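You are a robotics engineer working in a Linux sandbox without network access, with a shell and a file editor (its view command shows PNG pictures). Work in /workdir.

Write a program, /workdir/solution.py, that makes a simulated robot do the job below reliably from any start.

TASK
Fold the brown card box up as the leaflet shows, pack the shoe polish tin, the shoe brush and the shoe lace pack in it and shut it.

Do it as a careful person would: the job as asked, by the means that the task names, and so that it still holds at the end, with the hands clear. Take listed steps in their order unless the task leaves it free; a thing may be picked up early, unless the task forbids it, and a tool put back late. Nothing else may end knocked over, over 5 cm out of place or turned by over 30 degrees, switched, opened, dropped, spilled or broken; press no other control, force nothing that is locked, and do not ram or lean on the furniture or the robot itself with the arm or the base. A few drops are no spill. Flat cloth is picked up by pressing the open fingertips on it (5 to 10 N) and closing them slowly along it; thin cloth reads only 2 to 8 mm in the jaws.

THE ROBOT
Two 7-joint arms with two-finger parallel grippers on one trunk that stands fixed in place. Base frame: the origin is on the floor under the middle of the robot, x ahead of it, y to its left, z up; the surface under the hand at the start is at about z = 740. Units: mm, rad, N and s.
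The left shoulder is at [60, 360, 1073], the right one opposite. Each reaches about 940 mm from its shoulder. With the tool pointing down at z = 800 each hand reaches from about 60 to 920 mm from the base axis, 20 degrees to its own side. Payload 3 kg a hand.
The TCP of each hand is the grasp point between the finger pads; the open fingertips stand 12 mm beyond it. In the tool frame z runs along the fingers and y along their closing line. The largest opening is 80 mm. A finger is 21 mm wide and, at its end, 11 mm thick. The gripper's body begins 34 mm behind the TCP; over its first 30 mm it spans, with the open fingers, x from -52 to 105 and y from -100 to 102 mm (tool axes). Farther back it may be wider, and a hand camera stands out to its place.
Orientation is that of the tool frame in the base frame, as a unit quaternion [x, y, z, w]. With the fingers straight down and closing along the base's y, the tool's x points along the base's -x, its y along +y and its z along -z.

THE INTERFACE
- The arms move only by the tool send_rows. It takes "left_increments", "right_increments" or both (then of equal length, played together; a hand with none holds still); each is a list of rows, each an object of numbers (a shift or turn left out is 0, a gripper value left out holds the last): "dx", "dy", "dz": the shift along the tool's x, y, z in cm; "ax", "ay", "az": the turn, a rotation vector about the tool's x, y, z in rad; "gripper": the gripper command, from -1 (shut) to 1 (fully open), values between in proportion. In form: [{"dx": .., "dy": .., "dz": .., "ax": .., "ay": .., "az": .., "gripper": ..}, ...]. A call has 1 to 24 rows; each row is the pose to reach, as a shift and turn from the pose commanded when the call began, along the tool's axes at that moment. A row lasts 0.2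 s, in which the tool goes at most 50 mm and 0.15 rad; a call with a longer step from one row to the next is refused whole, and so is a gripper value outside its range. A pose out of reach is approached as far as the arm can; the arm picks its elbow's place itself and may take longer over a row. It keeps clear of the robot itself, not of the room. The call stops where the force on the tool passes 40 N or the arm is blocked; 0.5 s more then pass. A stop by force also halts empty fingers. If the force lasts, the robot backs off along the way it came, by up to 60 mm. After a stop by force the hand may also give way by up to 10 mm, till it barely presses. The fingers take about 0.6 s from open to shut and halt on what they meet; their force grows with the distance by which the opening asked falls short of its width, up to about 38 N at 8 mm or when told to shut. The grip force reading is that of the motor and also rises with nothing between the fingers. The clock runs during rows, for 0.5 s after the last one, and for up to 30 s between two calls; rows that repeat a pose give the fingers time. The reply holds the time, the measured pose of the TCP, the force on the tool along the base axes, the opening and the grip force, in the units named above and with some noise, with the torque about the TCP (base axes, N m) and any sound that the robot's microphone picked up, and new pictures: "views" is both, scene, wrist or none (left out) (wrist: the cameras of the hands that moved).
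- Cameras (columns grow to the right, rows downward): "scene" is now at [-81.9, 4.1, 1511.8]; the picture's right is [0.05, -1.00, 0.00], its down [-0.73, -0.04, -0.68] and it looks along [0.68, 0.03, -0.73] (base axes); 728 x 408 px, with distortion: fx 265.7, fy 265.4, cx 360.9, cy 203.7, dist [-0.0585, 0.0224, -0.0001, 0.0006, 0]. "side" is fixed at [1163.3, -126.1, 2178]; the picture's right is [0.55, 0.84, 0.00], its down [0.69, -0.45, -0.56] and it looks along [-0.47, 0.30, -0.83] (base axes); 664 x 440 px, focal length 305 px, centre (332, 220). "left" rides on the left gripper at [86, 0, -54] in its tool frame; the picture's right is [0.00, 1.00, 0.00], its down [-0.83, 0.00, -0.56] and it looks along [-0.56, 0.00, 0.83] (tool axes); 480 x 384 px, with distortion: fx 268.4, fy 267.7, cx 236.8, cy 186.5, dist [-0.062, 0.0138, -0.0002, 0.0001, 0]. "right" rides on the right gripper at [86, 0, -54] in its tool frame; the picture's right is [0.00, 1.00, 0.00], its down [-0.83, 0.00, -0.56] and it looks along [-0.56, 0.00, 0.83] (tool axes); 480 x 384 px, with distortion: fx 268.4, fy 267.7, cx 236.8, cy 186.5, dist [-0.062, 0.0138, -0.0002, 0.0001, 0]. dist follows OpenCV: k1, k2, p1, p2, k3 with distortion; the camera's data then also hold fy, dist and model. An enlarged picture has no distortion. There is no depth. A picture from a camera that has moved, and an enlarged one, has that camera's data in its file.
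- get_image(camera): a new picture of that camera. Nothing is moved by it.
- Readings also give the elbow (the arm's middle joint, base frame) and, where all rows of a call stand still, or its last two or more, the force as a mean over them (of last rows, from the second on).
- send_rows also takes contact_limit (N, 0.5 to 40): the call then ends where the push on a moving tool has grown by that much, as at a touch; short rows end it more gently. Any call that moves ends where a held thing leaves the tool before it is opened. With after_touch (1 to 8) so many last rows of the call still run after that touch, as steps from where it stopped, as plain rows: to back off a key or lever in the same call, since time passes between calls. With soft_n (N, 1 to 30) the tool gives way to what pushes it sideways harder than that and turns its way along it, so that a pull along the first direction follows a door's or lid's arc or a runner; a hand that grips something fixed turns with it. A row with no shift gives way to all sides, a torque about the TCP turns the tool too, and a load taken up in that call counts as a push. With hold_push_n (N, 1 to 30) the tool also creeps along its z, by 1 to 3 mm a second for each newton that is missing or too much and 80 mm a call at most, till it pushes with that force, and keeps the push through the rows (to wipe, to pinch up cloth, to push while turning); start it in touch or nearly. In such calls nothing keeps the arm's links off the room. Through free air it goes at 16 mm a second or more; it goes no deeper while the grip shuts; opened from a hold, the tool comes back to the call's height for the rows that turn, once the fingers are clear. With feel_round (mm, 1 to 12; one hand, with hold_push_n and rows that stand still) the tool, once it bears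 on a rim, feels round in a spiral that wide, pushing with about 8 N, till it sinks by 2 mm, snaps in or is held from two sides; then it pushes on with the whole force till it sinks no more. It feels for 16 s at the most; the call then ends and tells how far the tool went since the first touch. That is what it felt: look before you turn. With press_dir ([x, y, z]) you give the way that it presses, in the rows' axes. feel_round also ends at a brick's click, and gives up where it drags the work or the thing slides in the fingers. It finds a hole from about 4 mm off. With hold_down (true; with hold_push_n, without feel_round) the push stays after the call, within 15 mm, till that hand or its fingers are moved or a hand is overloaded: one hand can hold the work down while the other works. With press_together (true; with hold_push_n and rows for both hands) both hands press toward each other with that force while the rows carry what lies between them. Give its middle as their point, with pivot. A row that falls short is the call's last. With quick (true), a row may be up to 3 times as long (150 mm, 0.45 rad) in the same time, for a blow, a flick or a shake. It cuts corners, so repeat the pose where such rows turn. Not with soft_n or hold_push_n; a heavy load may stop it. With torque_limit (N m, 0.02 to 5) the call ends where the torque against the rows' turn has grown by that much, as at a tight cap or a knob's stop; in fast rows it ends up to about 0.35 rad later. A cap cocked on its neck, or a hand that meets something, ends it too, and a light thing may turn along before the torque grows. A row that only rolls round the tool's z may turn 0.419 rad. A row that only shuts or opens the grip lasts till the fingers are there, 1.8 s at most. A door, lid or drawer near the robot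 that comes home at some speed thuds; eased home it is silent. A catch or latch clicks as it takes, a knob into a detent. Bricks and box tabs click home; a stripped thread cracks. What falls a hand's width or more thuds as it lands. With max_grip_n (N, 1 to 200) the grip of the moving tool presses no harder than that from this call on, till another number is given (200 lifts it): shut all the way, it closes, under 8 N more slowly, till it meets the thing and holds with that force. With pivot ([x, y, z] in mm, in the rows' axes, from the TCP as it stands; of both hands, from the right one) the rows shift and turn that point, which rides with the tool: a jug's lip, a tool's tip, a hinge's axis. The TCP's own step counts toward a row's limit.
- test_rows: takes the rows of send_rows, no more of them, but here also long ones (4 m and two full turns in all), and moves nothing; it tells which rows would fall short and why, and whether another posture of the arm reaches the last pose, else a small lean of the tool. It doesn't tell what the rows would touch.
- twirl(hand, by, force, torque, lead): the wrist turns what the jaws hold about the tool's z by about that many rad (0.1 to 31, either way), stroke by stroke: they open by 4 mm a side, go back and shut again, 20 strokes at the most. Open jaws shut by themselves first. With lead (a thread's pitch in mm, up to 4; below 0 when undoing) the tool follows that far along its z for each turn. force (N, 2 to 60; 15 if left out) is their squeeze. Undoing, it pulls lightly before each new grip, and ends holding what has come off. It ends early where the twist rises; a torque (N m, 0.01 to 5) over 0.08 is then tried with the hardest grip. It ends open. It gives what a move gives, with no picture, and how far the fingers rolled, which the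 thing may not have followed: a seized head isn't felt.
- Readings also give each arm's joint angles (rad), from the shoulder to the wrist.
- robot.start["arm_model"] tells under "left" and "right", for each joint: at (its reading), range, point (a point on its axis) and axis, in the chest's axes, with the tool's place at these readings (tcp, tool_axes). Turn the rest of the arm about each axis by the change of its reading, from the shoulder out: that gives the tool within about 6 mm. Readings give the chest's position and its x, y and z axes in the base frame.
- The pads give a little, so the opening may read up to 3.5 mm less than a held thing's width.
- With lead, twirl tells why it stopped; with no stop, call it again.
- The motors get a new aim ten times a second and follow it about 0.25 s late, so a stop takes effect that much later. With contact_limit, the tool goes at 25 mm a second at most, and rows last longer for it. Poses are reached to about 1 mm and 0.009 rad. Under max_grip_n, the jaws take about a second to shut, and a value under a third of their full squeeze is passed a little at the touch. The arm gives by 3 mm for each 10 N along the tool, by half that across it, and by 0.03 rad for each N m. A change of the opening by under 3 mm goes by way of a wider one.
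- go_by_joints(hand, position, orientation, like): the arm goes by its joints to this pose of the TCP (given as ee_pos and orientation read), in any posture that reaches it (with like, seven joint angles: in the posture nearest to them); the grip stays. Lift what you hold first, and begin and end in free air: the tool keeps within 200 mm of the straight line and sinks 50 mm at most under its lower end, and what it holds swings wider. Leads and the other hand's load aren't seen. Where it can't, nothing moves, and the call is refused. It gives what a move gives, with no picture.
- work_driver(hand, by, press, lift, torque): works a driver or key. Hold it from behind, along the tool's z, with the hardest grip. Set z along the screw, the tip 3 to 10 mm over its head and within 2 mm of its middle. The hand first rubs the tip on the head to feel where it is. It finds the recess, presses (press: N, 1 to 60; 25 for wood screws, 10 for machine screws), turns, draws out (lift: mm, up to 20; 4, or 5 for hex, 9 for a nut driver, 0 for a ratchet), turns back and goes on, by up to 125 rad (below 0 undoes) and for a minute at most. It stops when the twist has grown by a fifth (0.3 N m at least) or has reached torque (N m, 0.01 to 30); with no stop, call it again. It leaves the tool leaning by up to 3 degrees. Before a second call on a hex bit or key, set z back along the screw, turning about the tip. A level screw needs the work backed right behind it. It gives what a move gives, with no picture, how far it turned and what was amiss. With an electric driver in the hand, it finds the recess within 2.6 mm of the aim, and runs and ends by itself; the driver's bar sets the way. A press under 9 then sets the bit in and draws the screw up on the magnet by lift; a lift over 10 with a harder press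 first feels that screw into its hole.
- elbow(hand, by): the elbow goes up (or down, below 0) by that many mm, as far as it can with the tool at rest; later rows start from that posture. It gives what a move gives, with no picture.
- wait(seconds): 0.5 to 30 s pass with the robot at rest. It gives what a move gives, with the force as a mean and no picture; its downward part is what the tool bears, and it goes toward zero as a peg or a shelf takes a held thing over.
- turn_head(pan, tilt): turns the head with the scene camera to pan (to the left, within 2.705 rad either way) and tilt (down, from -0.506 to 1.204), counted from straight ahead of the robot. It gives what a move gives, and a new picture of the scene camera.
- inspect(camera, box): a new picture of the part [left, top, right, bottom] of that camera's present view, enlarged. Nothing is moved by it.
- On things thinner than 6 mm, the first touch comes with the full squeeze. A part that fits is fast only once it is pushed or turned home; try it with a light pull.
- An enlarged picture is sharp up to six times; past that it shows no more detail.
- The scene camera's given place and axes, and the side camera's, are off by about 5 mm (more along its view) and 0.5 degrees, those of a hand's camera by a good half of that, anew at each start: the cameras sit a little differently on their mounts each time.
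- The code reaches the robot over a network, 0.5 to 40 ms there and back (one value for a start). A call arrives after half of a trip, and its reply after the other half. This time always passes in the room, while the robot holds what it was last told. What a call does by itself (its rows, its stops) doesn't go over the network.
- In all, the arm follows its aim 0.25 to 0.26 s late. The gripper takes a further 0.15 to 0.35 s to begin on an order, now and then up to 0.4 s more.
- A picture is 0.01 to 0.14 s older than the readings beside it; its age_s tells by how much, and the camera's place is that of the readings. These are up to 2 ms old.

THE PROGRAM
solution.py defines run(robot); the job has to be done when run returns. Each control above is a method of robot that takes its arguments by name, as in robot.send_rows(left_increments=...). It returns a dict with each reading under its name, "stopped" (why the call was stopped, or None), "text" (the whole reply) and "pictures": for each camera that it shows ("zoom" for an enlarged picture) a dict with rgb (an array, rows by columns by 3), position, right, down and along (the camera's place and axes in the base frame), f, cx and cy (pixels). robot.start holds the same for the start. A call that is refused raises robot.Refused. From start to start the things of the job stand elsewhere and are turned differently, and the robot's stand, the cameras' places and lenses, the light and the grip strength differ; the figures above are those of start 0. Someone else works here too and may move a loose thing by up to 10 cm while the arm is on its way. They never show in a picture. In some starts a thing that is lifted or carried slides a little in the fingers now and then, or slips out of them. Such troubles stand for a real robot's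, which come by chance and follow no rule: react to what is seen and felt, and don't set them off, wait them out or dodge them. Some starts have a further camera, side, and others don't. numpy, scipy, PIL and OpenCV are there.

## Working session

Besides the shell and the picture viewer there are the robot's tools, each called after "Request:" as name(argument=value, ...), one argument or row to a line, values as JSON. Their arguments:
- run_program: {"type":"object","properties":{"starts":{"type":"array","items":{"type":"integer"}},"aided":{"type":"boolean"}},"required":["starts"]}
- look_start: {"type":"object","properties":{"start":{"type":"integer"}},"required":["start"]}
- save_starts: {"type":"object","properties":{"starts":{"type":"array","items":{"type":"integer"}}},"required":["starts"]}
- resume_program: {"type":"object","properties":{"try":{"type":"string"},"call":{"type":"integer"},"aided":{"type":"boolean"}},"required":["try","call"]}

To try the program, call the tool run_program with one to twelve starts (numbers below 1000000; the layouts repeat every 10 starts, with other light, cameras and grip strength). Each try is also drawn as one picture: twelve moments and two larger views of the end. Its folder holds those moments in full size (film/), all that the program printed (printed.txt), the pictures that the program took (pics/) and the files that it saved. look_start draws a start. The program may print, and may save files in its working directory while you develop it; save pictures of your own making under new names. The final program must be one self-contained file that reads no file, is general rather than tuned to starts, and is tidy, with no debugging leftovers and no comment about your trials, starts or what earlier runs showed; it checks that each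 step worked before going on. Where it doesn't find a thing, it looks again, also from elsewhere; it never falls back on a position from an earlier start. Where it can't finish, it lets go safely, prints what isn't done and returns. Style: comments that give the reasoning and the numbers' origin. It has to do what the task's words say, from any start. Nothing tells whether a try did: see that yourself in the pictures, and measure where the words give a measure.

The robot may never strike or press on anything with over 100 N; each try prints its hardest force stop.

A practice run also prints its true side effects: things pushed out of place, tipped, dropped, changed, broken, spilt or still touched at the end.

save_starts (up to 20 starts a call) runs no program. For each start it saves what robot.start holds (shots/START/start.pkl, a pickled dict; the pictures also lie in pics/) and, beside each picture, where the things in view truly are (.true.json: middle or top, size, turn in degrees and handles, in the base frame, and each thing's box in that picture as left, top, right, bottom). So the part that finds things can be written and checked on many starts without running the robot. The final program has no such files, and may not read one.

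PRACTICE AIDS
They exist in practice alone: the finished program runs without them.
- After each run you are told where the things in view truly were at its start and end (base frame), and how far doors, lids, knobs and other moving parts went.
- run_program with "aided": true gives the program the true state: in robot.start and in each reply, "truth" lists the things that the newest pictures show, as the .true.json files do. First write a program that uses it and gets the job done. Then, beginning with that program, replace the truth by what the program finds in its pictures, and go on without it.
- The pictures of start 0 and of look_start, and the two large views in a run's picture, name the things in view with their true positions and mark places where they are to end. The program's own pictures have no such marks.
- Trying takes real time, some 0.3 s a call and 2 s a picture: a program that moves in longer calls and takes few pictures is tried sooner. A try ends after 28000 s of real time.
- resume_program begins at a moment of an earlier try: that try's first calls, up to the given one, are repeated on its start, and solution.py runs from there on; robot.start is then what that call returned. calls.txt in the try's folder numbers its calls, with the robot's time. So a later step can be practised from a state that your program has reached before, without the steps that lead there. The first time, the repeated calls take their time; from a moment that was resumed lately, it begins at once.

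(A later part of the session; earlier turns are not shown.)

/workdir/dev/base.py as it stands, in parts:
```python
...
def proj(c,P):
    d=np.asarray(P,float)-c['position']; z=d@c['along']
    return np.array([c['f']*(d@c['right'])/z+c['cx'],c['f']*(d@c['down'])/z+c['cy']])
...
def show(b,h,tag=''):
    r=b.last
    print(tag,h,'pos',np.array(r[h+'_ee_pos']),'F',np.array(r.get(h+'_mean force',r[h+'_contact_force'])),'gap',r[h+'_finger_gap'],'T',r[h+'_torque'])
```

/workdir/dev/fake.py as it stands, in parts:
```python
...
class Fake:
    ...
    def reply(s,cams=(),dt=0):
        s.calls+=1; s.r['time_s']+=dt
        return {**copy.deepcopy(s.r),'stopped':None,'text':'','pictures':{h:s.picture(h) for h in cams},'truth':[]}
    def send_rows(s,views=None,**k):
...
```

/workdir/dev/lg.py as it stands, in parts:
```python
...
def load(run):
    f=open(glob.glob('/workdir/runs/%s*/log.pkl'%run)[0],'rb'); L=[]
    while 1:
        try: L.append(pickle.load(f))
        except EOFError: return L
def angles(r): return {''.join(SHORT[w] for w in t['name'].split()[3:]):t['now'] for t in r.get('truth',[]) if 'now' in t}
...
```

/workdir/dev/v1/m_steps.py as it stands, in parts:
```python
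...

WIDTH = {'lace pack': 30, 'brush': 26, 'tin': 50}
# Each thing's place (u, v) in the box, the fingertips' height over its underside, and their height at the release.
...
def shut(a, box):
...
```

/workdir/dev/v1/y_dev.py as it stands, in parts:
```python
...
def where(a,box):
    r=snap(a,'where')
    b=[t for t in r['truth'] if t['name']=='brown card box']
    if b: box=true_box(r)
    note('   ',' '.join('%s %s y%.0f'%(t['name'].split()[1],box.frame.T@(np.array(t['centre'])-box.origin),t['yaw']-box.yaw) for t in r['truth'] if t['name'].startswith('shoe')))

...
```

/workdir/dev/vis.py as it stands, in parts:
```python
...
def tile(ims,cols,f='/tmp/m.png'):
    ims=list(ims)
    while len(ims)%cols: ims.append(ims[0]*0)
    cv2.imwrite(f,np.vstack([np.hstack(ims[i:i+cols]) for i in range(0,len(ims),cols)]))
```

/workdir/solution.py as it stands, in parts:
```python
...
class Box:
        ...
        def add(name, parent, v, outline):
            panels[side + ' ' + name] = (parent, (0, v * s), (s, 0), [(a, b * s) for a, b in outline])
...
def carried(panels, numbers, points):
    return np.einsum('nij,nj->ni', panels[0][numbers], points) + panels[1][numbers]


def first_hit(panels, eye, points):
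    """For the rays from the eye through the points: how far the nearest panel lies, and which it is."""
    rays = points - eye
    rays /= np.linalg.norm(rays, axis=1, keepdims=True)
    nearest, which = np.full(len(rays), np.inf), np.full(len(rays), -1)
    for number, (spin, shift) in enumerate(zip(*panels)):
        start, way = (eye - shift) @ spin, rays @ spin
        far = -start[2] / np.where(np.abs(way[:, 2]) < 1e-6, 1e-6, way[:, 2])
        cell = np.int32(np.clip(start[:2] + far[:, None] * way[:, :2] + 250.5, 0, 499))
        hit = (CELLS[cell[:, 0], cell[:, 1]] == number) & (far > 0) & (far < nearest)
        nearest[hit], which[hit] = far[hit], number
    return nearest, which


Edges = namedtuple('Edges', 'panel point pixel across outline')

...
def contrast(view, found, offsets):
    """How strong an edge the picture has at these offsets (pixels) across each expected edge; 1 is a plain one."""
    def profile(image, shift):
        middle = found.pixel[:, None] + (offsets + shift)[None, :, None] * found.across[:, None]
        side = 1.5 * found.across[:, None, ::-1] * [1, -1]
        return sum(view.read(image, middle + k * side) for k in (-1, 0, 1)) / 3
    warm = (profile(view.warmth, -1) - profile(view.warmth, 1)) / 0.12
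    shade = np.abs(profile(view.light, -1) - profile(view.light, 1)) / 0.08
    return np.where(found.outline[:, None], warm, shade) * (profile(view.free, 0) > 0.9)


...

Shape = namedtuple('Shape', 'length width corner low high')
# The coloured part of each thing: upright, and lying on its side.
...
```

```bash
cd /workdir; ls shots | tr '\n' ' '; python3 - <<'E'
import json,glob,pickle,numpy as np
for d in sorted(glob.glob('shots/*'),key=lambda s:int(s.split('/')[1])):
    T={}
    for f in glob.glob(d+'/pics/*.true.json'):
        J=json.load(open(f)); J=J if isinstance(J,list) else J.get('things',J)
        for t in J: T[t['name']]=t
    S=pickle.load(open(d+'/start.pkl','rb'))
    print(d,[ (T[n]['centre'],T[n].get('yaw')) for n in ('brown card box','shoe polish tin') if n in T], np.round(S['left_ee_pos']),np.round(S['right_ee_pos']),list(S['pictures']))
E
```

```text
0 1 10 11 12 13 14 15 16 17 18 19 2 3 4 5 6 7 8 9 shots/0 [([659.0, 35.0, 741.0], -127.0), ([605.0, 292.0, 749.0], -121.0)] [576. 191. 985.] [ 511. -265. 1009.] ['scene', 'right', 'left', 'side']
shots/1 [([640.0, 74.0, 741.0], -71.0), ([625.0, 293.0, 749.0], -71.0)] [ 503.  164. 1054.] [ 556. -307. 1021.] ['scene', 'right', 'left', 'side']
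shots/2 [([638.0, 65.0, 741.0], -61.0), ([667.0, 319.0, 749.0], -68.0)] [ 609.  245. 1006.] [ 478. -228. 1022.] ['scene', 'right', 'left', 'side']
shots/3 [([647.0, 76.0, 741.0], -110.0), ([619.0, 326.0, 749.0], -111.0)] [ 489.  167. 1017.] [ 513. -182. 1022.] ['scene', 'right', 'left', 'side']
shots/4 [([645.0, 62.0, 741.0], -66.0), ([640.0, 306.0, 749.0], -111.0)] [ 488.  242. 1000.] [ 555. -259.  973.] ['scene', 'right', 'left', 'side']
shots/5 [([631.0, -54.0, 741.0], -103.0), ([666.0, 297.0, 749.0], -101.0)] [ 514.  149. 1068.] [ 491. -226. 1029.] ['scene', 'right', 'left', 'side']
shots/6 [([654.0, 24.0, 741.0], -62.0), ([661.0, 277.0, 749.0], -99.0)] [ 561.  240. 1017.] [ 561. -331. 1009.] ['scene', 'right', 'left', 'side']
shots/7 [([633.0, -49.0, 741.0], -105.0), ([669.0, 330.0, 749.0], -91.0)] [ 641.  229. 1065.] [ 521. -314.  999.] ['scene', 'right', 'left', 'side']
shots/8 [([655.0, -27.0, 741.0], -118.0), ([656.0, 278.0, 749.0], -76.0)] [ 602.  194. 1008.] [ 525. -325. 1072.] ['scene', 'right', 'left', 'side']
shots/9 [([613.0, -2.0, 741.0], -90.0), ([624.0, 334.0, 749.0], -86.0)] [ 568.  224. 1082.] [ 473. -251. 1028.] ['scene', 'right', 'left', 'side']
shots/10 [([659.0, 35.0, 741.0], -127.0), ([605.0, 292.0, 749.0], -121.0)] [ 567.  193. 1019.] [ 498. -192. 1030.] ['scene', 'right', 'left', 'side']
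shots/11 [([640.0, 74.0, 741.0], -71.0), ([625.0, 293.0, 749.0], -71.0)] [554. 213. 998.] [ 551. -237.  983.] ['scene', 'right', 'left', 'side']
shots/12 [([638.0, 65.0, 741.0], -61.0), ([667.0, 319.0, 749.0], -68.0)] [ 490.  239. 1001.] [ 592. -289.  989.] ['scene', 'right', 'left', 'side']
shots/13 [([647.0, 76.0, 741.0], -110.0), ([619.0, 326.0, 749.0], -111.0)] [ 506.  214. 1050.] [ 649. -223. 1059.] ['scene', 'right', 'left', 'side']
shots/14 [([645.0, 62.0, 741.0], -66.0), ([640.0, 306.0, 749.0], -111.0)] [ 500.  196. 1026.] [ 536. -236. 1079.] ['scene', 'right', 'left', 'side']
shots/15 [([631.0, -54.0, 741.0], -103.0), ([666.0, 297.0, 749.0], -101.0)] [ 536.  113. 1063.] [ 507. -252.  985.] ['scene', 'right', 'left', 'side']
shots/16 [([654.0, 24.0, 741.0], -62.0), ([661.0, 277.0, 749.0], -99.0)] [ 496.  148. 1060.] [ 482. -291. 1011.] ['scene', 'right', 'left', 'side']
shots/17 [([633.0, -49.0, 741.0], -105.0), ([669.0, 330.0, 749.0], -91.0)] [ 664.  207. 1022.] [ 597. -274.  977.] ['scene', 'right', 'left', 'side']
shots/18 [([655.0, -27.0, 741.0], -118.0), ([656.0, 278.0, 749.0], -76.0)] [ 526.  128. 1017.] [ 621. -270. 1012.] ['scene', 'right', 'left', 'side']
shots/19 [([613.0, -2.0, 741.0], -90.0), ([624.0, 334.0, 749.0], -86.0)] [530. 137. 988.] [ 483. -272. 1020.] ['scene', 'right', 'left', 'side']
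```

```bash
cd /workdir; cat dev/fake_hooks.py; cat dev/lg.py; ls runs/056_start7 runs/052_start4 | head -90 | tr '\n' ' '
```

```text
drag0,look0,put0=S.drag,S.look,S.put_in
def drag(a,box,goal):
    v0=a.visit; n=[0]
    def visit(*k,**kw):
        n[0]+=1
        if n[0]==2: f.box=goal
        return v0(*k,**kw)
    a.visit=visit; out=drag0(a,box,goal); a.visit=v0; return out
def look(a,box,angles=None,*k,**kw):
    f.box=f.box.bent(box.bent(angles or {}).angles if False else {**{k_:v for k_,v in box.angles.items() if k_ not in f.box.angles},**(angles or {})}); return look0(a,box,angles,*k,**kw)
def put(a,box,hand,name):
    f.things[name]=[*f.box.point(*S.BERTH[name][:2])[:2],f.box.yaw]; return put0(a,box,hand,name)
S.drag,S.look,S.put_in=drag,look,put
g0=S.Arms.grip
def grip(a,hand,gap,**k):
    out=g0(a,hand,gap,**k); return 48 if 'max_grip_n' in k and gap==0 else out
S.Arms.grip=grip
r0=S.roll_in
S.roll_in=lambda *k: r0(*k) or True
l1=S.look
def look2(a,box,angles=None,*k,**kw): return l1(a,box,angles,*k,**kw).bent(angles or {})
S.look=look2
"""usage: lg.py RUN FROM TO [keys,...] : one line per call"""
import pickle,sys,glob,numpy as np
from scipy.spatial.transform import Rotation as Rot
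np.set_printoptions(precision=0,suppress=True,linewidth=200)
SHORT={'left':'L','right':'R','front':'f','back':'b','wall':'W','outer':'o','inner':'i','ear':'E','top':'t','lid':'Lid','wing':'w','tuck':'tuck','flap':''}
def load(run):
    f=open(glob.glob('/workdir/runs/%s*/log.pkl'%run)[0],'rb'); L=[]
    while 1:
        try: L.append(pickle.load(f))
        except EOFError: return L
def angles(r): return {''.join(SHORT[w] for w in t['name'].split()[3:]):t['now'] for t in r.get('truth',[]) if 'now' in t}
def boxof(r):
    for t in r.get('truth',[]):
        if t['name']=='brown card box': return np.array([*t['centre'][:2],740]),t['yaw']+90,t['tilt']
if __name__=='__main__':
    L=load(sys.argv[1]); lo,hi=int(sys.argv[2]),int(sys.argv[3]); keys=sys.argv[4].split(',') if len(sys.argv)>4 else []
    b=(np.array([584,0,740]),0,0)
    for n,name,c,kw,r in L:
        nb=boxof(r); b=nb or b
        if not lo<=n<=hi: continue
        R=Rot.from_euler('z',b[1],degrees=True); s='%d %s'%(n,c[0] if c else '')
        for h in('left','right'):
            if h+'_increments' in kw or 'both' in keys:
                tip=np.array(r[h+'_ee_pos'])+12*Rot.from_quat(r[h+'_orientation']).as_matrix()[:,2]; F=np.array(r[h+'_contact_force'])
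                s+=' %s%s'%(h[0].upper(),','.join('%.0f'%x for x in R.inv().apply(tip-b[0])))+(' F'+','.join('%.0f'%x for x in F) if np.abs(F).max()>1.5 else '')+' g%.0f'%r[h+'_finger_gap']
        A=angles(r); s+=' |'+(' box%.0f,%.0f y%.0f%s'%(*b[0][:2],b[1],' t%.0f'%b[2] if b[2]>1 else '') if nb else '')+''.join(' %s=%.0f'%(k,A[k]) for k in keys if k in A)
        if 'things' in keys: s+=''.join(' %s%s/%.0f'%(t['name'][5:8],R.inv().apply(np.array(t['centre'])-b[0]),t['yaw']-b[1]) for t in r.get('truth',[]) if t['name'].startswith('shoe'))
        print(s+(' STOP' if r['stopped'] else '')+(' '+str(r['heard']) if r.get('heard') else ''))
runs/052_start4: calls.txt dev.txt film.png loc_003.pkl loc_010.pkl loc_016.pkl loc_027.pkl loc_038.pkl loc_060.pkl loc_083.pkl loc_106.pkl loc_136.pkl loc_165.pkl loc_211.pkl loc_223.pkl loc_248.pkl log.pkl printed.txt rep_001.pkl rep_002.pkl rep_003.pkl rep_010.pkl rep_016.pkl rep_027.pkl rep_038.pkl rep_060.pkl rep_083.pkl rep_106.pkl rep_136.pkl rep_165.pkl rep_168.pkl rep_177.pkl rep_178.pkl rep_181.pkl rep_191.pkl rep_192.pkl rep_201.pkl rep_210.pkl rep_211.pkl rep_223.pkl rep_248.pkl solution.py  runs/056_start7: calls.txt dev.txt film film.png loc_221.pkl loc_237.pkl loc_250.pkl log.pkl pics printed.txt rep_221.pkl rep_237.pkl rep_250.pkl s01_end.png solution.py 
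```

```bash
mkdir -p /workdir/dev/v2; cd /workdir/dev/v2
cat > a_motion.py <<'E'
"""Folds a roll-end card box from its flat blank, packs three things in it and shuts it.

The order is the leaflet's: front and back wall up, four ears in, each side wall up and rolled in till its tab
clicks, then (after packing) wings and tuck flap in and lid shut. Three facts shape the way:
- Card springs back. A crease keeps about 0.6 of the angle that it was bent to (0.5 if only for a moment), so a
  panel that is to stand by itself is bent to 140 degrees or more and held there for some seconds.
- The light card slides under less than 1 N, so one hand holds it while the other folds.
- No finger gets under flat card on a table, so the blank is first slid till its front wall overhangs the edge.
After each step a model of the box is fitted to new pictures of the hands' cameras. That gives its place for the
next step, and the angles of its creases, which tell whether the step worked.

Units are mm, degrees, N and s. A place on the box is (u, v, h): from the middle of its base toward the lid, to the
left, and up from the table. A finger is 21 wide and 11 thick at its end, 25 thick at 34 from the end, and the
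gripper's body, 208 long, begins at 46 from the end: the ways of the hands are laid out to keep these off the card.
"""
from collections import namedtuple
from functools import partial

import cv2
import numpy as np
from scipy.spatial.transform import Rotation

SIDE = {'left': 1, 'right': -1}  # the sign of v on that hand's side
OTHER = {'left': 'right', 'right': 'left'}
TABLE = 740.0  # the table's height (the robot's data)
TIP = 12.0  # the fingertips stand this far beyond the TCP (the robot's data)
DOWN = np.diag([-1.0, 1.0, -1.0])  # the tool's axes with the fingers down and closing along y


class Failure(Exception):
    """The job cannot go on."""


class Stopped(Failure):
    """A move ended early."""


# ---------------------------------------------------------------------------------------------------------- moving

# tip: the point between the fingertips. yaw: the turn from DOWN about the vertical. lean: how far the fingers then
# point toward x and toward y. gap: the opening to ask for.
Pose = namedtuple('Pose', 'tip yaw lean gap')


def sind(angle):
    return np.sin(np.radians(angle))


def cosd(angle):
    return np.cos(np.radians(angle))


def ray(angle):
    return np.array([cosd(angle), sind(angle)])


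def turn(degrees):
    """The matrix of this rotation vector."""
    return Rotation.from_rotvec(np.radians(degrees)).as_matrix()


def axes(pose):
    return turn([pose.lean[1], -pose.lean[0], 0]) @ turn([0, 0, pose.yaw]) @ DOWN


def pose_from(hand, tip, frame, gap):
    """The pose with these tool axes. Its yaw is counted round the middle of that wrist's range, so that a blend
    of two poses never goes the way round that the wrist lacks."""
    z = frame[:, 2]
    slant = np.hypot(z[0], z[1])
    lean = np.degrees(np.arctan2(slant, -z[2])) * z[:2] / max(slant, 1e-9)
    flat = turn([lean[1], -lean[0], 0]).T @ frame @ DOWN
    yaw, middle = np.degrees(np.arctan2(flat[1, 0], flat[0, 0])), -50.0 * SIDE[hand]
    return Pose(np.asarray(tip, float), (yaw - middle + 180) % 360 - 180 + middle, lean, gap)


def shifted(pose, by):
    return pose._replace(tip=pose.tip + by)


def blend(start, end, share):
    return Pose(*(a + (b - a) * share for a, b in zip(start, end)))


def row_count(start, end, step):
    """How many rows a leg takes: step mm each, and 0.135 rad, a tenth under the most that a row may turn."""
    spin = max(Rotation.from_matrix(axes(start).T @ axes(end)).magnitude(),
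               np.radians(np.hypot(end.yaw - start.yaw, np.linalg.norm(end.lean - start.lean))))
    return int(max(1, np.ceil(np.linalg.norm(end.tip - start.tip) / step), np.ceil(spin / 0.135)))


def ways_in(given):
    """Takes each hand's pose or list of poses out of the arguments; the shorter list waits at its end."""
    ways = {hand: given.pop(hand) for hand in SIDE if hand in given}
    ways = {hand: [way] if isinstance(way, Pose) else list(way) for hand, way in ways.items()}
    legs = max(map(len, ways.values()))
    return {hand: way + way[-1:] * (legs - len(way)) for hand, way in ways.items()}


class Arms:
    """Moves the hands through poses in the base frame, and keeps the commanded poses that rows are counted from."""

    def __init__(self, robot):
        self.robot, self.reply = robot, robot.start
        self.aim = {hand: self.measured(hand, self.gap(hand)) for hand in SIDE}
        self.mounts = {hand: np.zeros(6) for hand in SIDE}

    def measured(self, hand, gap):
        frame = Rotation.from_quat(self.reply[hand + '_orientation']).as_matrix()
        return pose_from(hand, np.array(self.reply[hand + '_ee_pos']) + TIP * frame[:, 2], frame, gap)

    def gap(self, hand):
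        return float(self.reply[hand + '_finger_gap'])

    def force(self, hand):
        return np.array(self.reply.get(hand + '_mean force', self.reply[hand + '_contact_force']), float)

    def raised(self, hand, by):
        return shifted(self.aim[hand], [0, 0, by])

    def rows(self, hand, poses):
        frame = axes(self.aim[hand])
        origin = self.aim[hand].tip - TIP * frame[:, 2]
        rows = []
        for pose in poses:
            goal = axes(pose)
            shift = frame.T @ (pose.tip - TIP * goal[:, 2] - origin) / 10
            spin = Rotation.from_matrix(frame.T @ goal).as_rotvec()
            numbers = [*shift, *spin, np.clip(pose.gap / 40 - 1, -1, 1)]
            rows.append(dict(zip(('dx', 'dy', 'dz', 'ax', 'ay', 'az', 'gripper'), map(float, numbers))))
        return rows

    def attempt(self, step=40.0, views=None, **given):
        """Goes through the poses given as left and right, leg by leg together, step mm a row. A pose that is
        repeated is a pause of one row. The other arguments go to send_rows. Tells whether it got to the end."""
        ways = ways_in(given)
        paths, at = {hand: [] for hand in ways}, self.aim
        for poses in zip(*ways.values()):
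            goal = dict(zip(ways, poses))
            count = max(row_count(at[hand], goal[hand], step) for hand in ways)
            for hand in ways:
                paths[hand] += [blend(at[hand], goal[hand], (k + 1) / count) for k in range(count)]
            at = goal
        total = max(map(len, paths.values()))
        for first in range(0, total, 24):
            part = {hand: path[first:first + 24] for hand, path in paths.items()}
            rows = {hand + '_increments': self.rows(hand, poses) for hand, poses in part.items()}
            if views and first + 24 >= total:
                given['views'] = views
            self.reply = self.robot.send_rows(**rows, **given)
            if self.reply['stopped'] or 'out of reach' in self.reply['text']:
                # A stop makes the measured pose the commanded one, for the resting hand too.
                for hand in SIDE if self.reply['stopped'] else part:
                    self.aim[hand] = self.measured(hand, self.aim[hand].gap)
                return False
            self.aim.update({hand: poses[-1] for hand, poses in part.items()})
        return True

    def move(self, step=40.0, **given):
        if not self.attempt(step, **given):
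            raise Stopped(self.reply['stopped'] or 'a pose is out of reach')

    def grip(self, hand, gap, **options):
        self.aim[hand] = self.aim[hand]._replace(gap=gap)
        self.move(**{hand: self.aim[hand]}, **options)
        return self.gap(hand)

    def wait(self, seconds):
        self.reply = self.robot.wait(seconds=seconds)

    def views(self):
        """The hands' pictures in the newest reply."""
        poses = {hand: self.measured(hand, self.gap(hand)) for hand in SIDE}
        return [View(picture, hand, self.mounts[hand], poses)
                for hand, picture in self.reply['pictures'].items() if hand in SIDE]

    def visit(self, step=40.0, **given):
        """Moves, rests for two rows since a picture is older than its readings, and gives the moved hands' views."""
        self.move(step, 'wrist', **{hand: way + way[-1:] * 2 for hand, way in ways_in(given).items()})
        return self.views()
E
cat > b_blank.py <<'E'


# --------------------------------------------------------------------------------------------------------- the box

CARD = 2.0  # the card's thickness


def mirrored(half):
    return half + [(u, -v) for u, v in reversed(half)]


def strip(u0, u1, v0, v1):
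    return [(u0, v0), (u1, v0), (u1, v1), (u0, v1)]


def blank_panels():
    """name: (parent, a point of its crease, the crease's axis, outline), as measured in pictures of the flat blank."""
    front = [(-48.5, 79), (-100.5, 79), (-100.5, 10.5), (-93, 7.4), (-90, 0.1)]
    ear = [(51, 79), (51, 119), (55, 123), (83.5, 123), (98, 98), (99.5, 79)]
    inner = [(-46, 138), (46, 138), (43, 188.5), (8.5, 188.5), (8.5, 190), (-8.5, 190), (-8.5, 188.5), (-43, 188.5)]
    wing = [(103, 73), (107, 86), (117, 98), (129, 108), (144, 117), (176, 117), (191, 73)]
    panels = {'base': (None, None, None, strip(-49, 49, -81, 81)),
              'front': ('base', (-48.5, 0), (0, 1), mirrored(front)),
              'back': ('base', (48.5, 0), (0, -1), strip(48.5, 101, -79, 79)),
              'lid': ('back', (101, 0), (0, -1), strip(101, 196, -73, 73)),
              'tuck': ('lid', (196, 0), (0, -1), mirrored([(196, 69), (226, 69), (236, 64), (240, 55)]))}
    for side, s in SIDE.items():
        for name, parent, crease, outline in (('front ear', 'front', 79, [(-u, v) for u, v in ear]),
                                              ('back ear', 'back', 79, ear),
                                              ('outer', 'base', 81, strip(-49.5, 49.5, 81, 133)),
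                                              ('top', side + ' outer', 133, strip(-47, 47, 133, 138)),
                                              ('inner', side + ' top', 138, inner),
                                              ('wing', 'lid', 73, wing)):
            panels[side + ' ' + name] = (parent, (0, crease * s), (s, 0), [(u, v * s) for u, v in outline])
    return panels


PANELS = blank_panels()


class Box:
    """Where the box lies, and how far the crease of each panel is bent (0 if it is not named)."""

    def __init__(self, origin, yaw, angles=None):
        self.origin, self.yaw, self.angles = np.array(origin, float), float(yaw), angles or {}
        self.frame = turn([0, 0, yaw])

    def angle(self, name):
        return self.angles.get(name, 0.0)

    def bent(self, angles):
        return Box(self.origin, self.yaw, {**self.angles, **angles})

    def point(self, u, v, h=0.0):
        return self.origin + self.frame @ [u, v, h]

    def local(self, place):
        return (place[:2] - self.origin[:2]) @ self.frame[:2, :2]

    def holds(self, place):
        """Whether this place lies between the folded walls."""
        return bool(np.all(np.abs(self.local(place)) < [47, 76]))

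    def pose(self, u, v, h, yaw=0.0, lean=(0.0, 0.0), gap=0.0):
        return Pose(self.point(u, v, h), self.yaw + yaw, self.frame[:2, :2] @ np.array(lean, float), gap)

    def aside(self, pose, by):
        return shifted(pose, by * self.frame[:, 1])

    def turned(self, hand, pose, pivot, degrees):
        """The pose turned about a place on the box by a rotation vector in the box's axes."""
        spin, pivot = turn(self.frame @ degrees), self.point(*pivot)
        return pose_from(hand, pivot + spin @ (pose.tip - pivot), spin @ axes(pose), pose.gap)

    def panels(self):
        """The turns and shifts that take each panel's middle plane from the flat blank to its place in the room."""
        placed = {'base': (self.frame, self.point(0, 0, CARD / 2))}
        for name, (parent, point, axis, _) in PANELS.items():
            if parent:
                spin, shift = placed[parent]
                fold, point = turn(self.angle(name) * np.array([*axis, 0.0])), np.array([*point, 0.0])
                placed[name] = (spin @ fold, shift + spin @ (point - fold @ point))
        return [np.array(part) for part in zip(*placed.values())]
E
cat > c_vision.py <<'E'


# ---------------------------------------------------------------------------------------------------------- seeing

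def hand_blocks(gap, whole):
    """Blocks (two corners, in tool axes from the fingertips) round the fingers and the gripper's body, and with
    whole round its camera and wrist too: the robot's data with some mm to spare."""
    blocks = [((-33, -106, -42), (33, 106, -115))]
    for s in (1, -1):
        blocks += [((-13, s * (gap / 2 - 2), 2), (13, s * (gap / 2 + 14), -24)),
                   ((-13, s * (gap / 2 - 2), -20), (13, s * (gap / 2 + 28), -48))]
    return blocks + [((-55, -20, -52), (108, 20, -100)), ((-55, -70, -110), (55, 95, -330))] * whole


def ground(x0, x1, y0, y1, step, height):
    """A level grid of points at this height over the table."""
    x, y = np.meshgrid(np.arange(x0, x1, step), np.arange(y0, y1, step), indexing='ij')
    return np.stack([x, y, np.full(x.shape, TABLE + height)], -1)


class View:
    """A picture of a hand's camera. mount is the camera's shift and turn from its given place.

    Colours are logarithms of ratios, less the table's, which makes them free of the light and the colour cast:
    warmth is red to blue (card reads about 0.45, the table 0), redness red to green. free is 0 where a hand is.
    """

    def __init__(self, picture, hand, mount, poses):
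        self.mount = mount
        self.given_place = np.array(picture['position'], float)
        self.given_frame = np.column_stack([picture[axis] for axis in ('right', 'down', 'along')])
        self.focal = np.array([picture['f'], picture.get('fy', picture['f'])], float)
        self.centre = np.array([picture['cx'], picture['cy']], float)
        self.dist = np.array(picture.get('dist', np.zeros(5)), float)
        colour = np.log(cv2.GaussianBlur(np.float32(picture['rgb']), (0, 0), 0.7) + 6)
        free = np.ones(colour.shape[:2], np.uint8)
        for name, pose in poses.items():
            for corners in hand_blocks(pose.gap, name != hand):
                grid = np.stack(np.meshgrid(*np.linspace(*corners, 7).T), -1).reshape(-1, 3)
                seen = self.local(pose.tip + grid @ axes(pose).T)
                seen = seen[seen[:, 2] > 0.4 * np.linalg.norm(seen, axis=1)]
                if len(seen) > 2:
                    cv2.fillConvexPoly(free, cv2.convexHull(np.int32(self.lens(seen))), 0)
        self.free = np.float32(cv2.erode(free, np.ones((7, 7), np.uint8), borderValue=0))
        warmth = colour[..., 0] - colour[..., 2]
        self.warmth, self.redness, self.light = (image - self.of_table(image, warmth) for image in
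                                                 (warmth, colour[..., 0] - colour[..., 1], colour.mean(axis=2)))

    @property
    def position(self):
        return self.given_place + self.given_frame @ self.mount[:3]

    def local(self, points):
        return (points - self.position) @ (self.given_frame @ turn(self.mount[3:]))

    def lens(self, seen):
        """OpenCV's lens model, bounded so that points far out of view cannot fold back into the picture."""
        flat = seen[..., :2] / np.maximum(seen[..., 2:], 1e-3)
        x, y = flat[..., 0], flat[..., 1]
        r2 = np.minimum(x * x + y * y, 2.0)
        k1, k2, p1, p2, k3 = self.dist
        skew = np.stack([2 * p1 * x * y + p2 * (r2 + 2 * x * x), p1 * (r2 + 2 * y * y) + 2 * p2 * x * y], -1)
        bent = flat * (1 + r2 * (k1 + r2 * (k2 + r2 * k3)))[..., None] + np.clip(skew, -0.01, 0.01)
        return np.clip(bent * self.focal + self.centre, -5000, 5000)

    def pixels(self, points):
        return self.lens(self.local(points))

    @staticmethod
    def read(image, pixels):
        grid = np.float32(pixels).reshape(-1, pixels.shape[-2], 2)
        return cv2.remap(image, grid, None, cv2.INTER_LINEAR).reshape(pixels.shape[:-1])

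    def of_table(self, image, warmth):
        """The table's value in an image: of all that lies in front of the robot, the table is the bluest."""
        pixels = self.pixels(ground(520, 880, -450, 450, 12, 0))
        seen = self.read(self.free, pixels) > 0.9
        if seen.sum() < 30:
            return float(np.median(image))
        warmth = self.read(warmth, pixels)[seen]
        return float(np.median(self.read(image, pixels)[seen][warmth < np.percentile(warmth, 8) + 0.12]))


def blank_samples():
    """The blank as a map of panel numbers (1 mm cells round the base's middle), and points every 4 mm along each
    panel's rim with their panel's number and their outward normal."""
    cells, rim = np.full((500, 500), -1, np.int16), []
    for number, (_, _, _, outline) in enumerate(PANELS.values()):
        outline = np.array(outline, float)
        cv2.fillPoly(cells, [np.int32(np.round((outline[:, ::-1] + 250) * 16))], number, shift=4)
        sense = np.sign(cv2.contourArea(np.float32(outline), oriented=True))
        for a, b in zip(outline, np.roll(outline, -1, axis=0)):
            length = np.linalg.norm(b - a)
            normal, count = sense * np.array([b[1] - a[1], a[0] - b[0]]) / length, int(length // 4)
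            if count > 1:
                rim += [(number, *(a + (b - a) * (k + 0.5) / count), 0, *normal, 0) for k in range(count)]
    rim = np.array(rim)
    return cells, rim[:, 0].astype(int), rim[:, 1:4], rim[:, 4:]


CELLS, RIM_PANEL, RIM_POINT, RIM_NORMAL = blank_samples()

# Points of the card's rim: their panel, place on the blank and pixel, the picture's direction across the rim, and
# whether they are on the box's outline, with no card behind them.
Edges = namedtuple('Edges', 'panel point pixel across outline')


def carried(panels, numbers, points):
    """Where these points of the flat blank are, each on its panel."""
    return np.einsum('nij,nj->ni', panels[0][numbers], points) + panels[1][numbers]


def first_hit(panels, eye, points):
    """For the rays from the eye through the points: how far the nearest panel lies, and which it is."""
    rays = points - eye
    rays /= np.linalg.norm(rays, axis=1, keepdims=True)
    nearest, which = np.full(len(rays), np.inf), np.full(len(rays), -1)
    for number, (spin, shift) in enumerate(zip(*panels)):
        start, way = (eye - shift) @ spin, rays @ spin
        far = -start[2] / np.where(np.abs(way[:, 2]) < 1e-6, 1e-6, way[:, 2])
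        cell = np.int32(np.clip(start[:2] + far[:, None] * way[:, :2] + 250.5, 0, 499))
        hit = (CELLS[cell[:, 0], cell[:, 1]] == number) & (far > 0) & (far < nearest)
        nearest[hit], which[hit] = far[hit], number
    return nearest, which


def edges(view, box):
    """The edges of the card that the view should show."""
    panels, eye = box.panels(), view.position
    spin = panels[0][RIM_PANEL]
    sight = carried(panels, RIM_PANEL, RIM_POINT) - eye
    depth = np.linalg.norm(sight, axis=1)
    outward, face = np.einsum('nij,nj->ni', spin, RIM_NORMAL), spin[:, :, 2]
    along = np.cross(face, outward)
    away = np.cross(along, sight)
    away *= (np.sign(np.sum(away * outward, axis=1)) / np.maximum(np.linalg.norm(away, axis=1), 1e-6))[:, None]
    # Of the card's two faces, the one that sticks out farther in the picture makes the edge.
    point = RIM_POINT + np.outer(np.sign(np.sum(away * face, axis=1)), [0, 0, CARD / 2])
    edge = carried(panels, RIM_PANEL, point)
    pixel = view.pixels(edge)
    tangent, beyond = view.pixels(edge + along) - pixel, view.pixels(edge + away) - pixel
    size = np.linalg.norm(tangent, axis=1)
    across = tangent[:, ::-1] * [1, -1] / np.maximum(size, 1e-6)[:, None]
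    across *= np.sign(np.sum(across * beyond, axis=1))[:, None]
    # An edge doesn't show if it is hidden, is seen end on, or has card that lies the same way right beside it.
    before, _ = first_hit(panels, eye, edge)
    behind, other = first_hit(panels, eye, edge + 3.5 * away)
    parallel = np.abs(np.sum(panels[0][other][:, :, 2] * face, axis=1)) > 0.85
    flush = (other >= 0) & (np.abs(behind - depth) < 8) & parallel
    shown = (before > depth - 4) & (behind > depth - 8) & ~flush & (size * depth > 0.4 * view.focal[0])
    shown &= view.read(view.free, pixel) > 0.9
    return Edges(RIM_PANEL[shown], point[shown], pixel[shown], across[shown], other[shown] < 0)


def contrast(view, found, offsets):
    """How strong an edge the picture has at these offsets (pixels) across each expected edge; 1 is a plain one.
    The outline is a step in warmth, of a quarter of the card's within 2 pixels; card on card one in light."""
    def profile(image, shift):
        middle = found.pixel[:, None] + (offsets + shift)[None, :, None] * found.across[:, None]
        side = 1.5 * found.across[:, None, ::-1] * [1, -1]
        return sum(view.read(image, middle + k * side) for k in (-1, 0, 1)) / 3
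    warm = (profile(view.warmth, -1) - profile(view.warmth, 1)) / 0.12
    shade = np.abs(profile(view.light, -1) - profile(view.light, 1)) / 0.08
    return np.where(found.outline[:, None], warm, shade) * (profile(view.free, 0) > 0.9)


def matched(view, found, reach):
    """The offset of the best edge within reach of each expected one, and whether there is one."""
    offsets = np.arange(-reach, reach + 0.1, 0.5)
    strength = contrast(view, found, offsets)
    peak = (strength[:, 1:-1] >= strength[:, :-2]) & (strength[:, 1:-1] > strength[:, 2:])
    nearness = np.exp(-(offsets[1:-1] / reach) ** 2)
    best = 1 + np.argmax(peak * np.minimum(strength[:, 1:-1], 3) * nearness, axis=1)
    low, top, high = (strength[np.arange(len(best)), best + k] for k in (-1, 0, 1))
    offset = offsets[best] + 0.25 * np.clip((high - low) / np.maximum(2 * top - low - high, 1e-6), -1, 1)
    return offset, (top > 0.8) & (top >= low) & (top >= high)


def refine(views, box, reaches, hinges=(), mounts=()):
    """Fits the box's place, these hinges' angles and these cameras' mounts to the edges in the views, looking for
    each edge within fewer and fewer pixels. Gives the box and the share of its outline that the pictures bear out."""
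    def build(values):
        for k, mount in enumerate(mounts):
            mount[:] = values[3 + len(hinges) + 6 * k:][:6]
        return Box([*values[:2], TABLE], values[2], {**box.angles, **dict(zip(hinges, values[3:]))})

    def moved(trial):
        panels = build(trial).panels()
        return np.concatenate([np.sum((view.pixels(carried(panels, part.panel, part.point)) - part.pixel)
                                      * part.across, axis=1) for view, part in seen])

    values = np.r_[box.origin[:2], box.yaw, [box.angle(name) for name in hinges], np.ravel(mounts)]
    expected = np.r_[values[:3 + len(hinges)], np.zeros(6 * len(mounts))]
    # How far each value may be off. The cameras' 3 mm and 0.3 degrees are the robot's data.
    spread = np.r_[20, 20, 10, np.full(len(hinges), 4.0), np.tile([3, 3, 3, 0.3, 0.3, 0.3], len(mounts))]
    share = 0.0
    for reach in reaches:
        seen = [(view, part) for view in views for part in [edges(view, build(values))] if len(part.panel)]
        if not seen:
            break
        offset, good = map(np.concatenate, zip(*[matched(view, part, reach) for view, part in seen]))
        outline = np.concatenate([part.outline for _, part in seen])
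        slope = np.column_stack([moved(values + 0.05 * unit) / 0.05 for unit in np.eye(len(values))])
        miss = offset
        # Least squares that trust an edge the less the more it misses; inner edges may be shadows and count less.
        for scale in (reach / 2, reach / 3, reach / 4, reach / 5):
            weight = good * np.where(outline, 1.0, 0.25) / (1 + (miss / scale) ** 2)
            change = np.linalg.solve(slope.T @ (weight[:, None] * slope) + np.diag(spread ** -2.0),
                                     slope.T @ (weight * offset) + (expected - values) / spread ** 2)
            miss = offset - slope @ change
        values = values + change
        share = np.sum(good & outline & (np.abs(miss) < 1.5)) / max(outline.sum(), 60)
    return build(values), share


def search(views, box, shift, swing):
    """The place within shift mm and swing degrees at which the box best covers the card's colour in the views."""
    cells = np.argwhere(CELLS[::14, ::14] >= 0) * 14
    points = carried(Box(np.zeros(3), 0, box.angles).panels(), CELLS[cells[:, 0], cells[:, 1]],
                     np.c_[cells - 250, np.zeros(len(cells))])
    # Card counts for a place, table against it, and what is hidden or out of view neither way.
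    votes = [cv2.GaussianBlur(view.free * np.clip((view.warmth - 0.32) / 0.1, -1.5, 1), (0, 0), 2) for view in views]
    for step, shift, swing in ((14, shift, swing), (4, 12, 6)):
        moves = np.arange(-(shift // step), shift // step + 1) * step
        moves = np.stack(np.meshgrid(moves, moves, [0]), -1).reshape(-1, 1, 3)
        options = []
        for yaw in box.yaw + np.arange(-(2 * swing // step), 2 * swing // step + 1) * step / 2:
            cloud = box.origin + moves + points @ turn([0, 0, yaw]).T
            score = sum(view.read(vote, view.pixels(cloud)).mean(axis=1) for view, vote in zip(views, votes))
            score = score - 2e-4 * np.linalg.norm(moves[:, 0], axis=1)
            options.append((score.max(), yaw, box.origin + moves[score.argmax(), 0]))
        _, yaw, origin = max(options, key=lambda option: option[0])
        box = Box(origin, yaw, box.angles)
    return box


def swung(views, box, hinge):
    """The box with this hinge at the angle, of all that it can have, whose edges the views bear out best."""
    names = {hinge}
    for name, (parent, _, _, _) in PANELS.items():
        if parent in names:
            names.add(name)
    moving = [number for number, name in enumerate(PANELS) if name in names]

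    def score(angle):
        total = -0.03 * abs(angle - box.angle(hinge))
        for view in views:
            found = edges(view, box.bent({hinge: angle}))
            found = Edges(*(part[np.isin(found.panel, moving)] for part in found))
            if len(found.panel):
                total += np.sum(np.minimum(contrast(view, found, np.arange(-1.5, 1.6, 0.5)).max(axis=1), 2) - 1)
        return total
    # An ear that is nearly flat would take the edge of the side flap beside it for its own.
    return box.bent({hinge: max(np.arange(24 if 'ear' in hinge else 0, box.angle(hinge) + 31, 3.0), key=score)})


SURE, LIKELY = 0.8, 0.6  # shares of the outline: a right model has 0.85 or more, a wrong place 0.4 or less


def locate(views, box, hinges=()):
    """The box's place and these hinges' angles, and the share of its outline that is borne out. If it is not where
    it was, it is sought within the 10 cm that someone may have moved it, and a quarter more."""
    fits = []
    for moved in (False, True):
        found, _ = refine(views, search(views, box, 126, 28) if moved else box, (12, 8, 5))
        for hinge in hinges:
            found = swung(views, found, hinge)
        fits.append(refine(views, found, (5, 3, 2.5), hinges))
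        if fits[-1][1] > SURE:
            break
    return max(fits, key=lambda fit: fit[1])


def table_edge(views):
    """The table's near edge as (x at y = 0, slope), or None: the line where the warmer floor ends."""
    grid, points = ground(380, 640, -300, 300, 2, 0), []
    for view in views:
        pixels = view.pixels(grid)
        warmth, free = cv2.blur(view.read(view.warmth, pixels), (5, 1)), view.read(view.free, pixels) > 0.9
        table, floor = free & (np.abs(warmth) < 0.09), free & (warmth > 0.12) & (warmth < 0.5)
        between = floor[:-6] & table[6:] & (warmth[:-6] - warmth[6:] > 0.1)
        steep = (warmth[2:-4] - warmth[4:-2]) * between
        points += [grid[row + 3, k, :2] for k, row in enumerate(steep.argmax(axis=0)) if steep[row, k] > 0]
    if len(points) < 40:
        return None
    x, y = np.array(points).T
    near = np.abs(x - np.median(x)) < 25
    for limit in (8, 4, 3):
        if near.sum() < 30:
            return None
        slope, offset = np.polyfit(y[near], x[near], 1)
        near = np.abs(x - offset - slope * y) < limit
    return offset, slope


# The coloured part of the red lace pack and of the wooden brush, upright and lying on its side: its plan, the
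# radius of its corners, and the heights between which it lies. Like the tin's, these are measured in pictures.
Shape = namedtuple('Shape', 'length width corner low high')
SHAPES = {'lace pack': (Shape(60, 30, 1, 0, 18), Shape(60, 18, 1, 0, 30)),
          'brush': (Shape(80, 26, 8, 13, 21), Shape(80, 11, 3, 2, 24))}
RING, TIN_TOP = 20.5, 19.0  # the radius of the gold ring on the black tin, and its height


def on_table(height):
    """The table within the hands' reach, in cells of 1 mm."""
    return ground(500, 880, -520, 520, 1, height)


def spot_tin(view, box):
    """Finds the tin by its ring: a thin warm line with none 4 mm to either side. In the box it may lie on a thing."""
    radius = np.hypot(*np.mgrid[-27:28, -27:28])
    ring, beside = np.abs(radius - RING) < 1, np.abs(np.abs(radius - RING) - 4) < 1
    best, found = 0.4, None
    for height in (TIN_TOP, TIN_TOP + 12, TIN_TOP + 24):
        grid = on_table(height)
        pixels = view.pixels(grid)
        lines = cv2.morphologyEx(view.read(view.warmth, pixels), cv2.MORPH_TOPHAT, np.ones((7, 7), np.uint8))
        lines = np.minimum(lines / 0.12, 1) * view.read(view.free, pixels)
        score = cv2.filter2D(lines, -1, ring / ring.sum() - beside / beside.sum())
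        place = np.r_[grid[np.unravel_index(score.argmax(), score.shape)][:2], 0]
        if score.max() > best and (height == TIN_TOP or box.holds(place)):
            best, found = score.max(), place
    return found


def coloured(view, box, name):
    """The pixels of the lace pack's red or the brush's wood. Before the card, which is warm too, more is asked."""
    on_card, wide = np.zeros(view.free.shape, np.uint8), np.ones((7, 7), np.uint8)
    for (_, _, _, outline), spin, shift in zip(PANELS.values(), *box.panels()):
        cv2.fillPoly(on_card, [np.int32(view.pixels(np.c_[outline, np.zeros(len(outline))] @ spin.T + shift))], 1)
    on_card = cv2.dilate(on_card, wide)
    red = np.uint8(view.redness > np.where(on_card, 0.55, 0.45))
    red = cv2.morphologyEx(red, cv2.MORPH_CLOSE, np.ones((5, 5), np.uint8))
    wood = np.uint8(np.where(on_card, view.warmth + 0.27 * view.light > 0.6, view.warmth > 0.4))
    mask = red if name == 'lace pack' else wood & ~cv2.dilate(red, wide)
    return cv2.morphologyEx(mask, cv2.MORPH_OPEN, np.ones((3, 3), np.uint8)) * view.free


def spot(view, box, name):
    """Where this thing lies, as (x, y, yaw of its length), or None: the blob that has its shape within 2.5 mm."""
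    if name == 'tin':
        return spot_tin(view, box)
    mask, bearings = coloured(view, box, name), np.arange(0, 360, 5.0)
    ways, turned = ray(bearings).T, bearings - np.arange(180)[:, None]
    best, found = 2.5, None
    for length, width, corner, low, high in SHAPES[name]:
        grid = on_table((low + high) / 2)
        plan = (length / 2 - corner) * np.abs(cosd(turned)) + (width / 2 - corner) * np.abs(sind(turned)) + corner
        from_above = np.uint8(view.read(mask, view.pixels(grid)) > 0.5)
        for blob in cv2.findContours(from_above, cv2.RETR_EXTERNAL, cv2.CHAIN_APPROX_SIMPLE)[0]:
            if cv2.contourArea(blob) < max(500, 0.7 * cv2.contourArea(cv2.convexHull(blob))):
                continue
            # How far the blob reaches each way is its place, plus its plan, plus its height as seen aslant.
            reach = (grid[blob[:, 0, 1], blob[:, 0, 0], :2] @ ways.T).max(axis=0)
            middle = 2 * reach @ ways / len(ways)
            sight = np.r_[middle, grid[0, 0, 2]] - view.position
            miss = reach - ways @ middle - plan - np.abs(ways @ sight[:2]) * (high - low) / 2 / -sight[2]
            error = np.sqrt(miss.var(axis=1) + 0.3 * miss.mean(axis=1) ** 2)
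            if error.min() < best:
                best, found = error.min(), np.r_[middle, error.argmin()]
    return found
E
cd /workdir; cat > /tmp/cmp.py <<'E'
import sys,pickle,glob,importlib.util,numpy as np
np.set_printoptions(precision=2,suppress=True,linewidth=200)
def load(name,files):
    src=''.join(open(f).read() for f in files); m=type(sys)(name); exec(compile(src,name,'exec'),m.__dict__); return m
A=load('a',['dev/v1/a_motion.py','dev/v1/b_blank.py','dev/v1/c_vision.py']); B=load('b',['dev/v2/a_motion.py','dev/v2/b_blank.py','dev/v2/c_vision.py'])
class R: pass
for n in (60,106,211):
    L=pickle.load(open('runs/052_start4/loc_%03d.pkl'%n,'rb')); r=R(); r.start=pickle.load(open('runs/052_start4/rep_%03d.pkl'%n,'rb'))
    for M in (A,B):
        a=M.Arms(r); a.mounts=L['mounts']; V=a.views(); b,s=M.locate(V,M.Box(*L['box']),*L['args'])
        print(n,b.origin,round(b.yaw,2),round(s,3),np.array([b.angles[h] for h in L['args'][0]]),[M.spot(V[0],b,k) for k in('tin','brush','lace pack')], np.median(V[0].warmth[V[0].warmth>0.3]))
E
python3 /tmp/cmp.py
```

```text
60 [592.61   3.82 740.  ] 3.2 0.983 [82.32 80.22] [None, array([ 627.28, -278.13,   94.  ]), array([ 727.08, -289.8 ,   90.  ])] 0.4796791
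60 [592.61   3.82 740.  ] 3.2 0.983 [82.32 80.22] [None, array([ 627.28, -278.13,   94.  ]), array([ 727.08, -289.8 ,   90.  ])] 0.4796791
106 [594.24   4.27 740.  ] 3.14 0.974 [90.33 85.18 71.23 68.15] [None, array([ 626.98, -277.91,   93.  ]), array([ 726.6 , -289.87,   90.  ])] 0.4750211
106 [594.24   4.27 740.  ] 3.14 0.974 [90.33 85.18 71.23 68.15] [None, array([ 626.98, -277.91,   93.  ]), array([ 726.6 , -289.87,   90.  ])] 0.4750211
211 [595.46  12.2  740.  ] 3.16 0.897 [83.83] [array([593.,  11.,   0.]), array([597.01,  64.32,   1.  ]), array([600.34, -28.11,   3.  ])] 0.51584625
211 [595.46  12.2  740.  ] 3.16 0.897 [83.83] [array([593.,  11.,   0.]), array([597.01,  64.32,   1.  ]), array([600.34, -28.11,   3.  ])] 0.51584625
```

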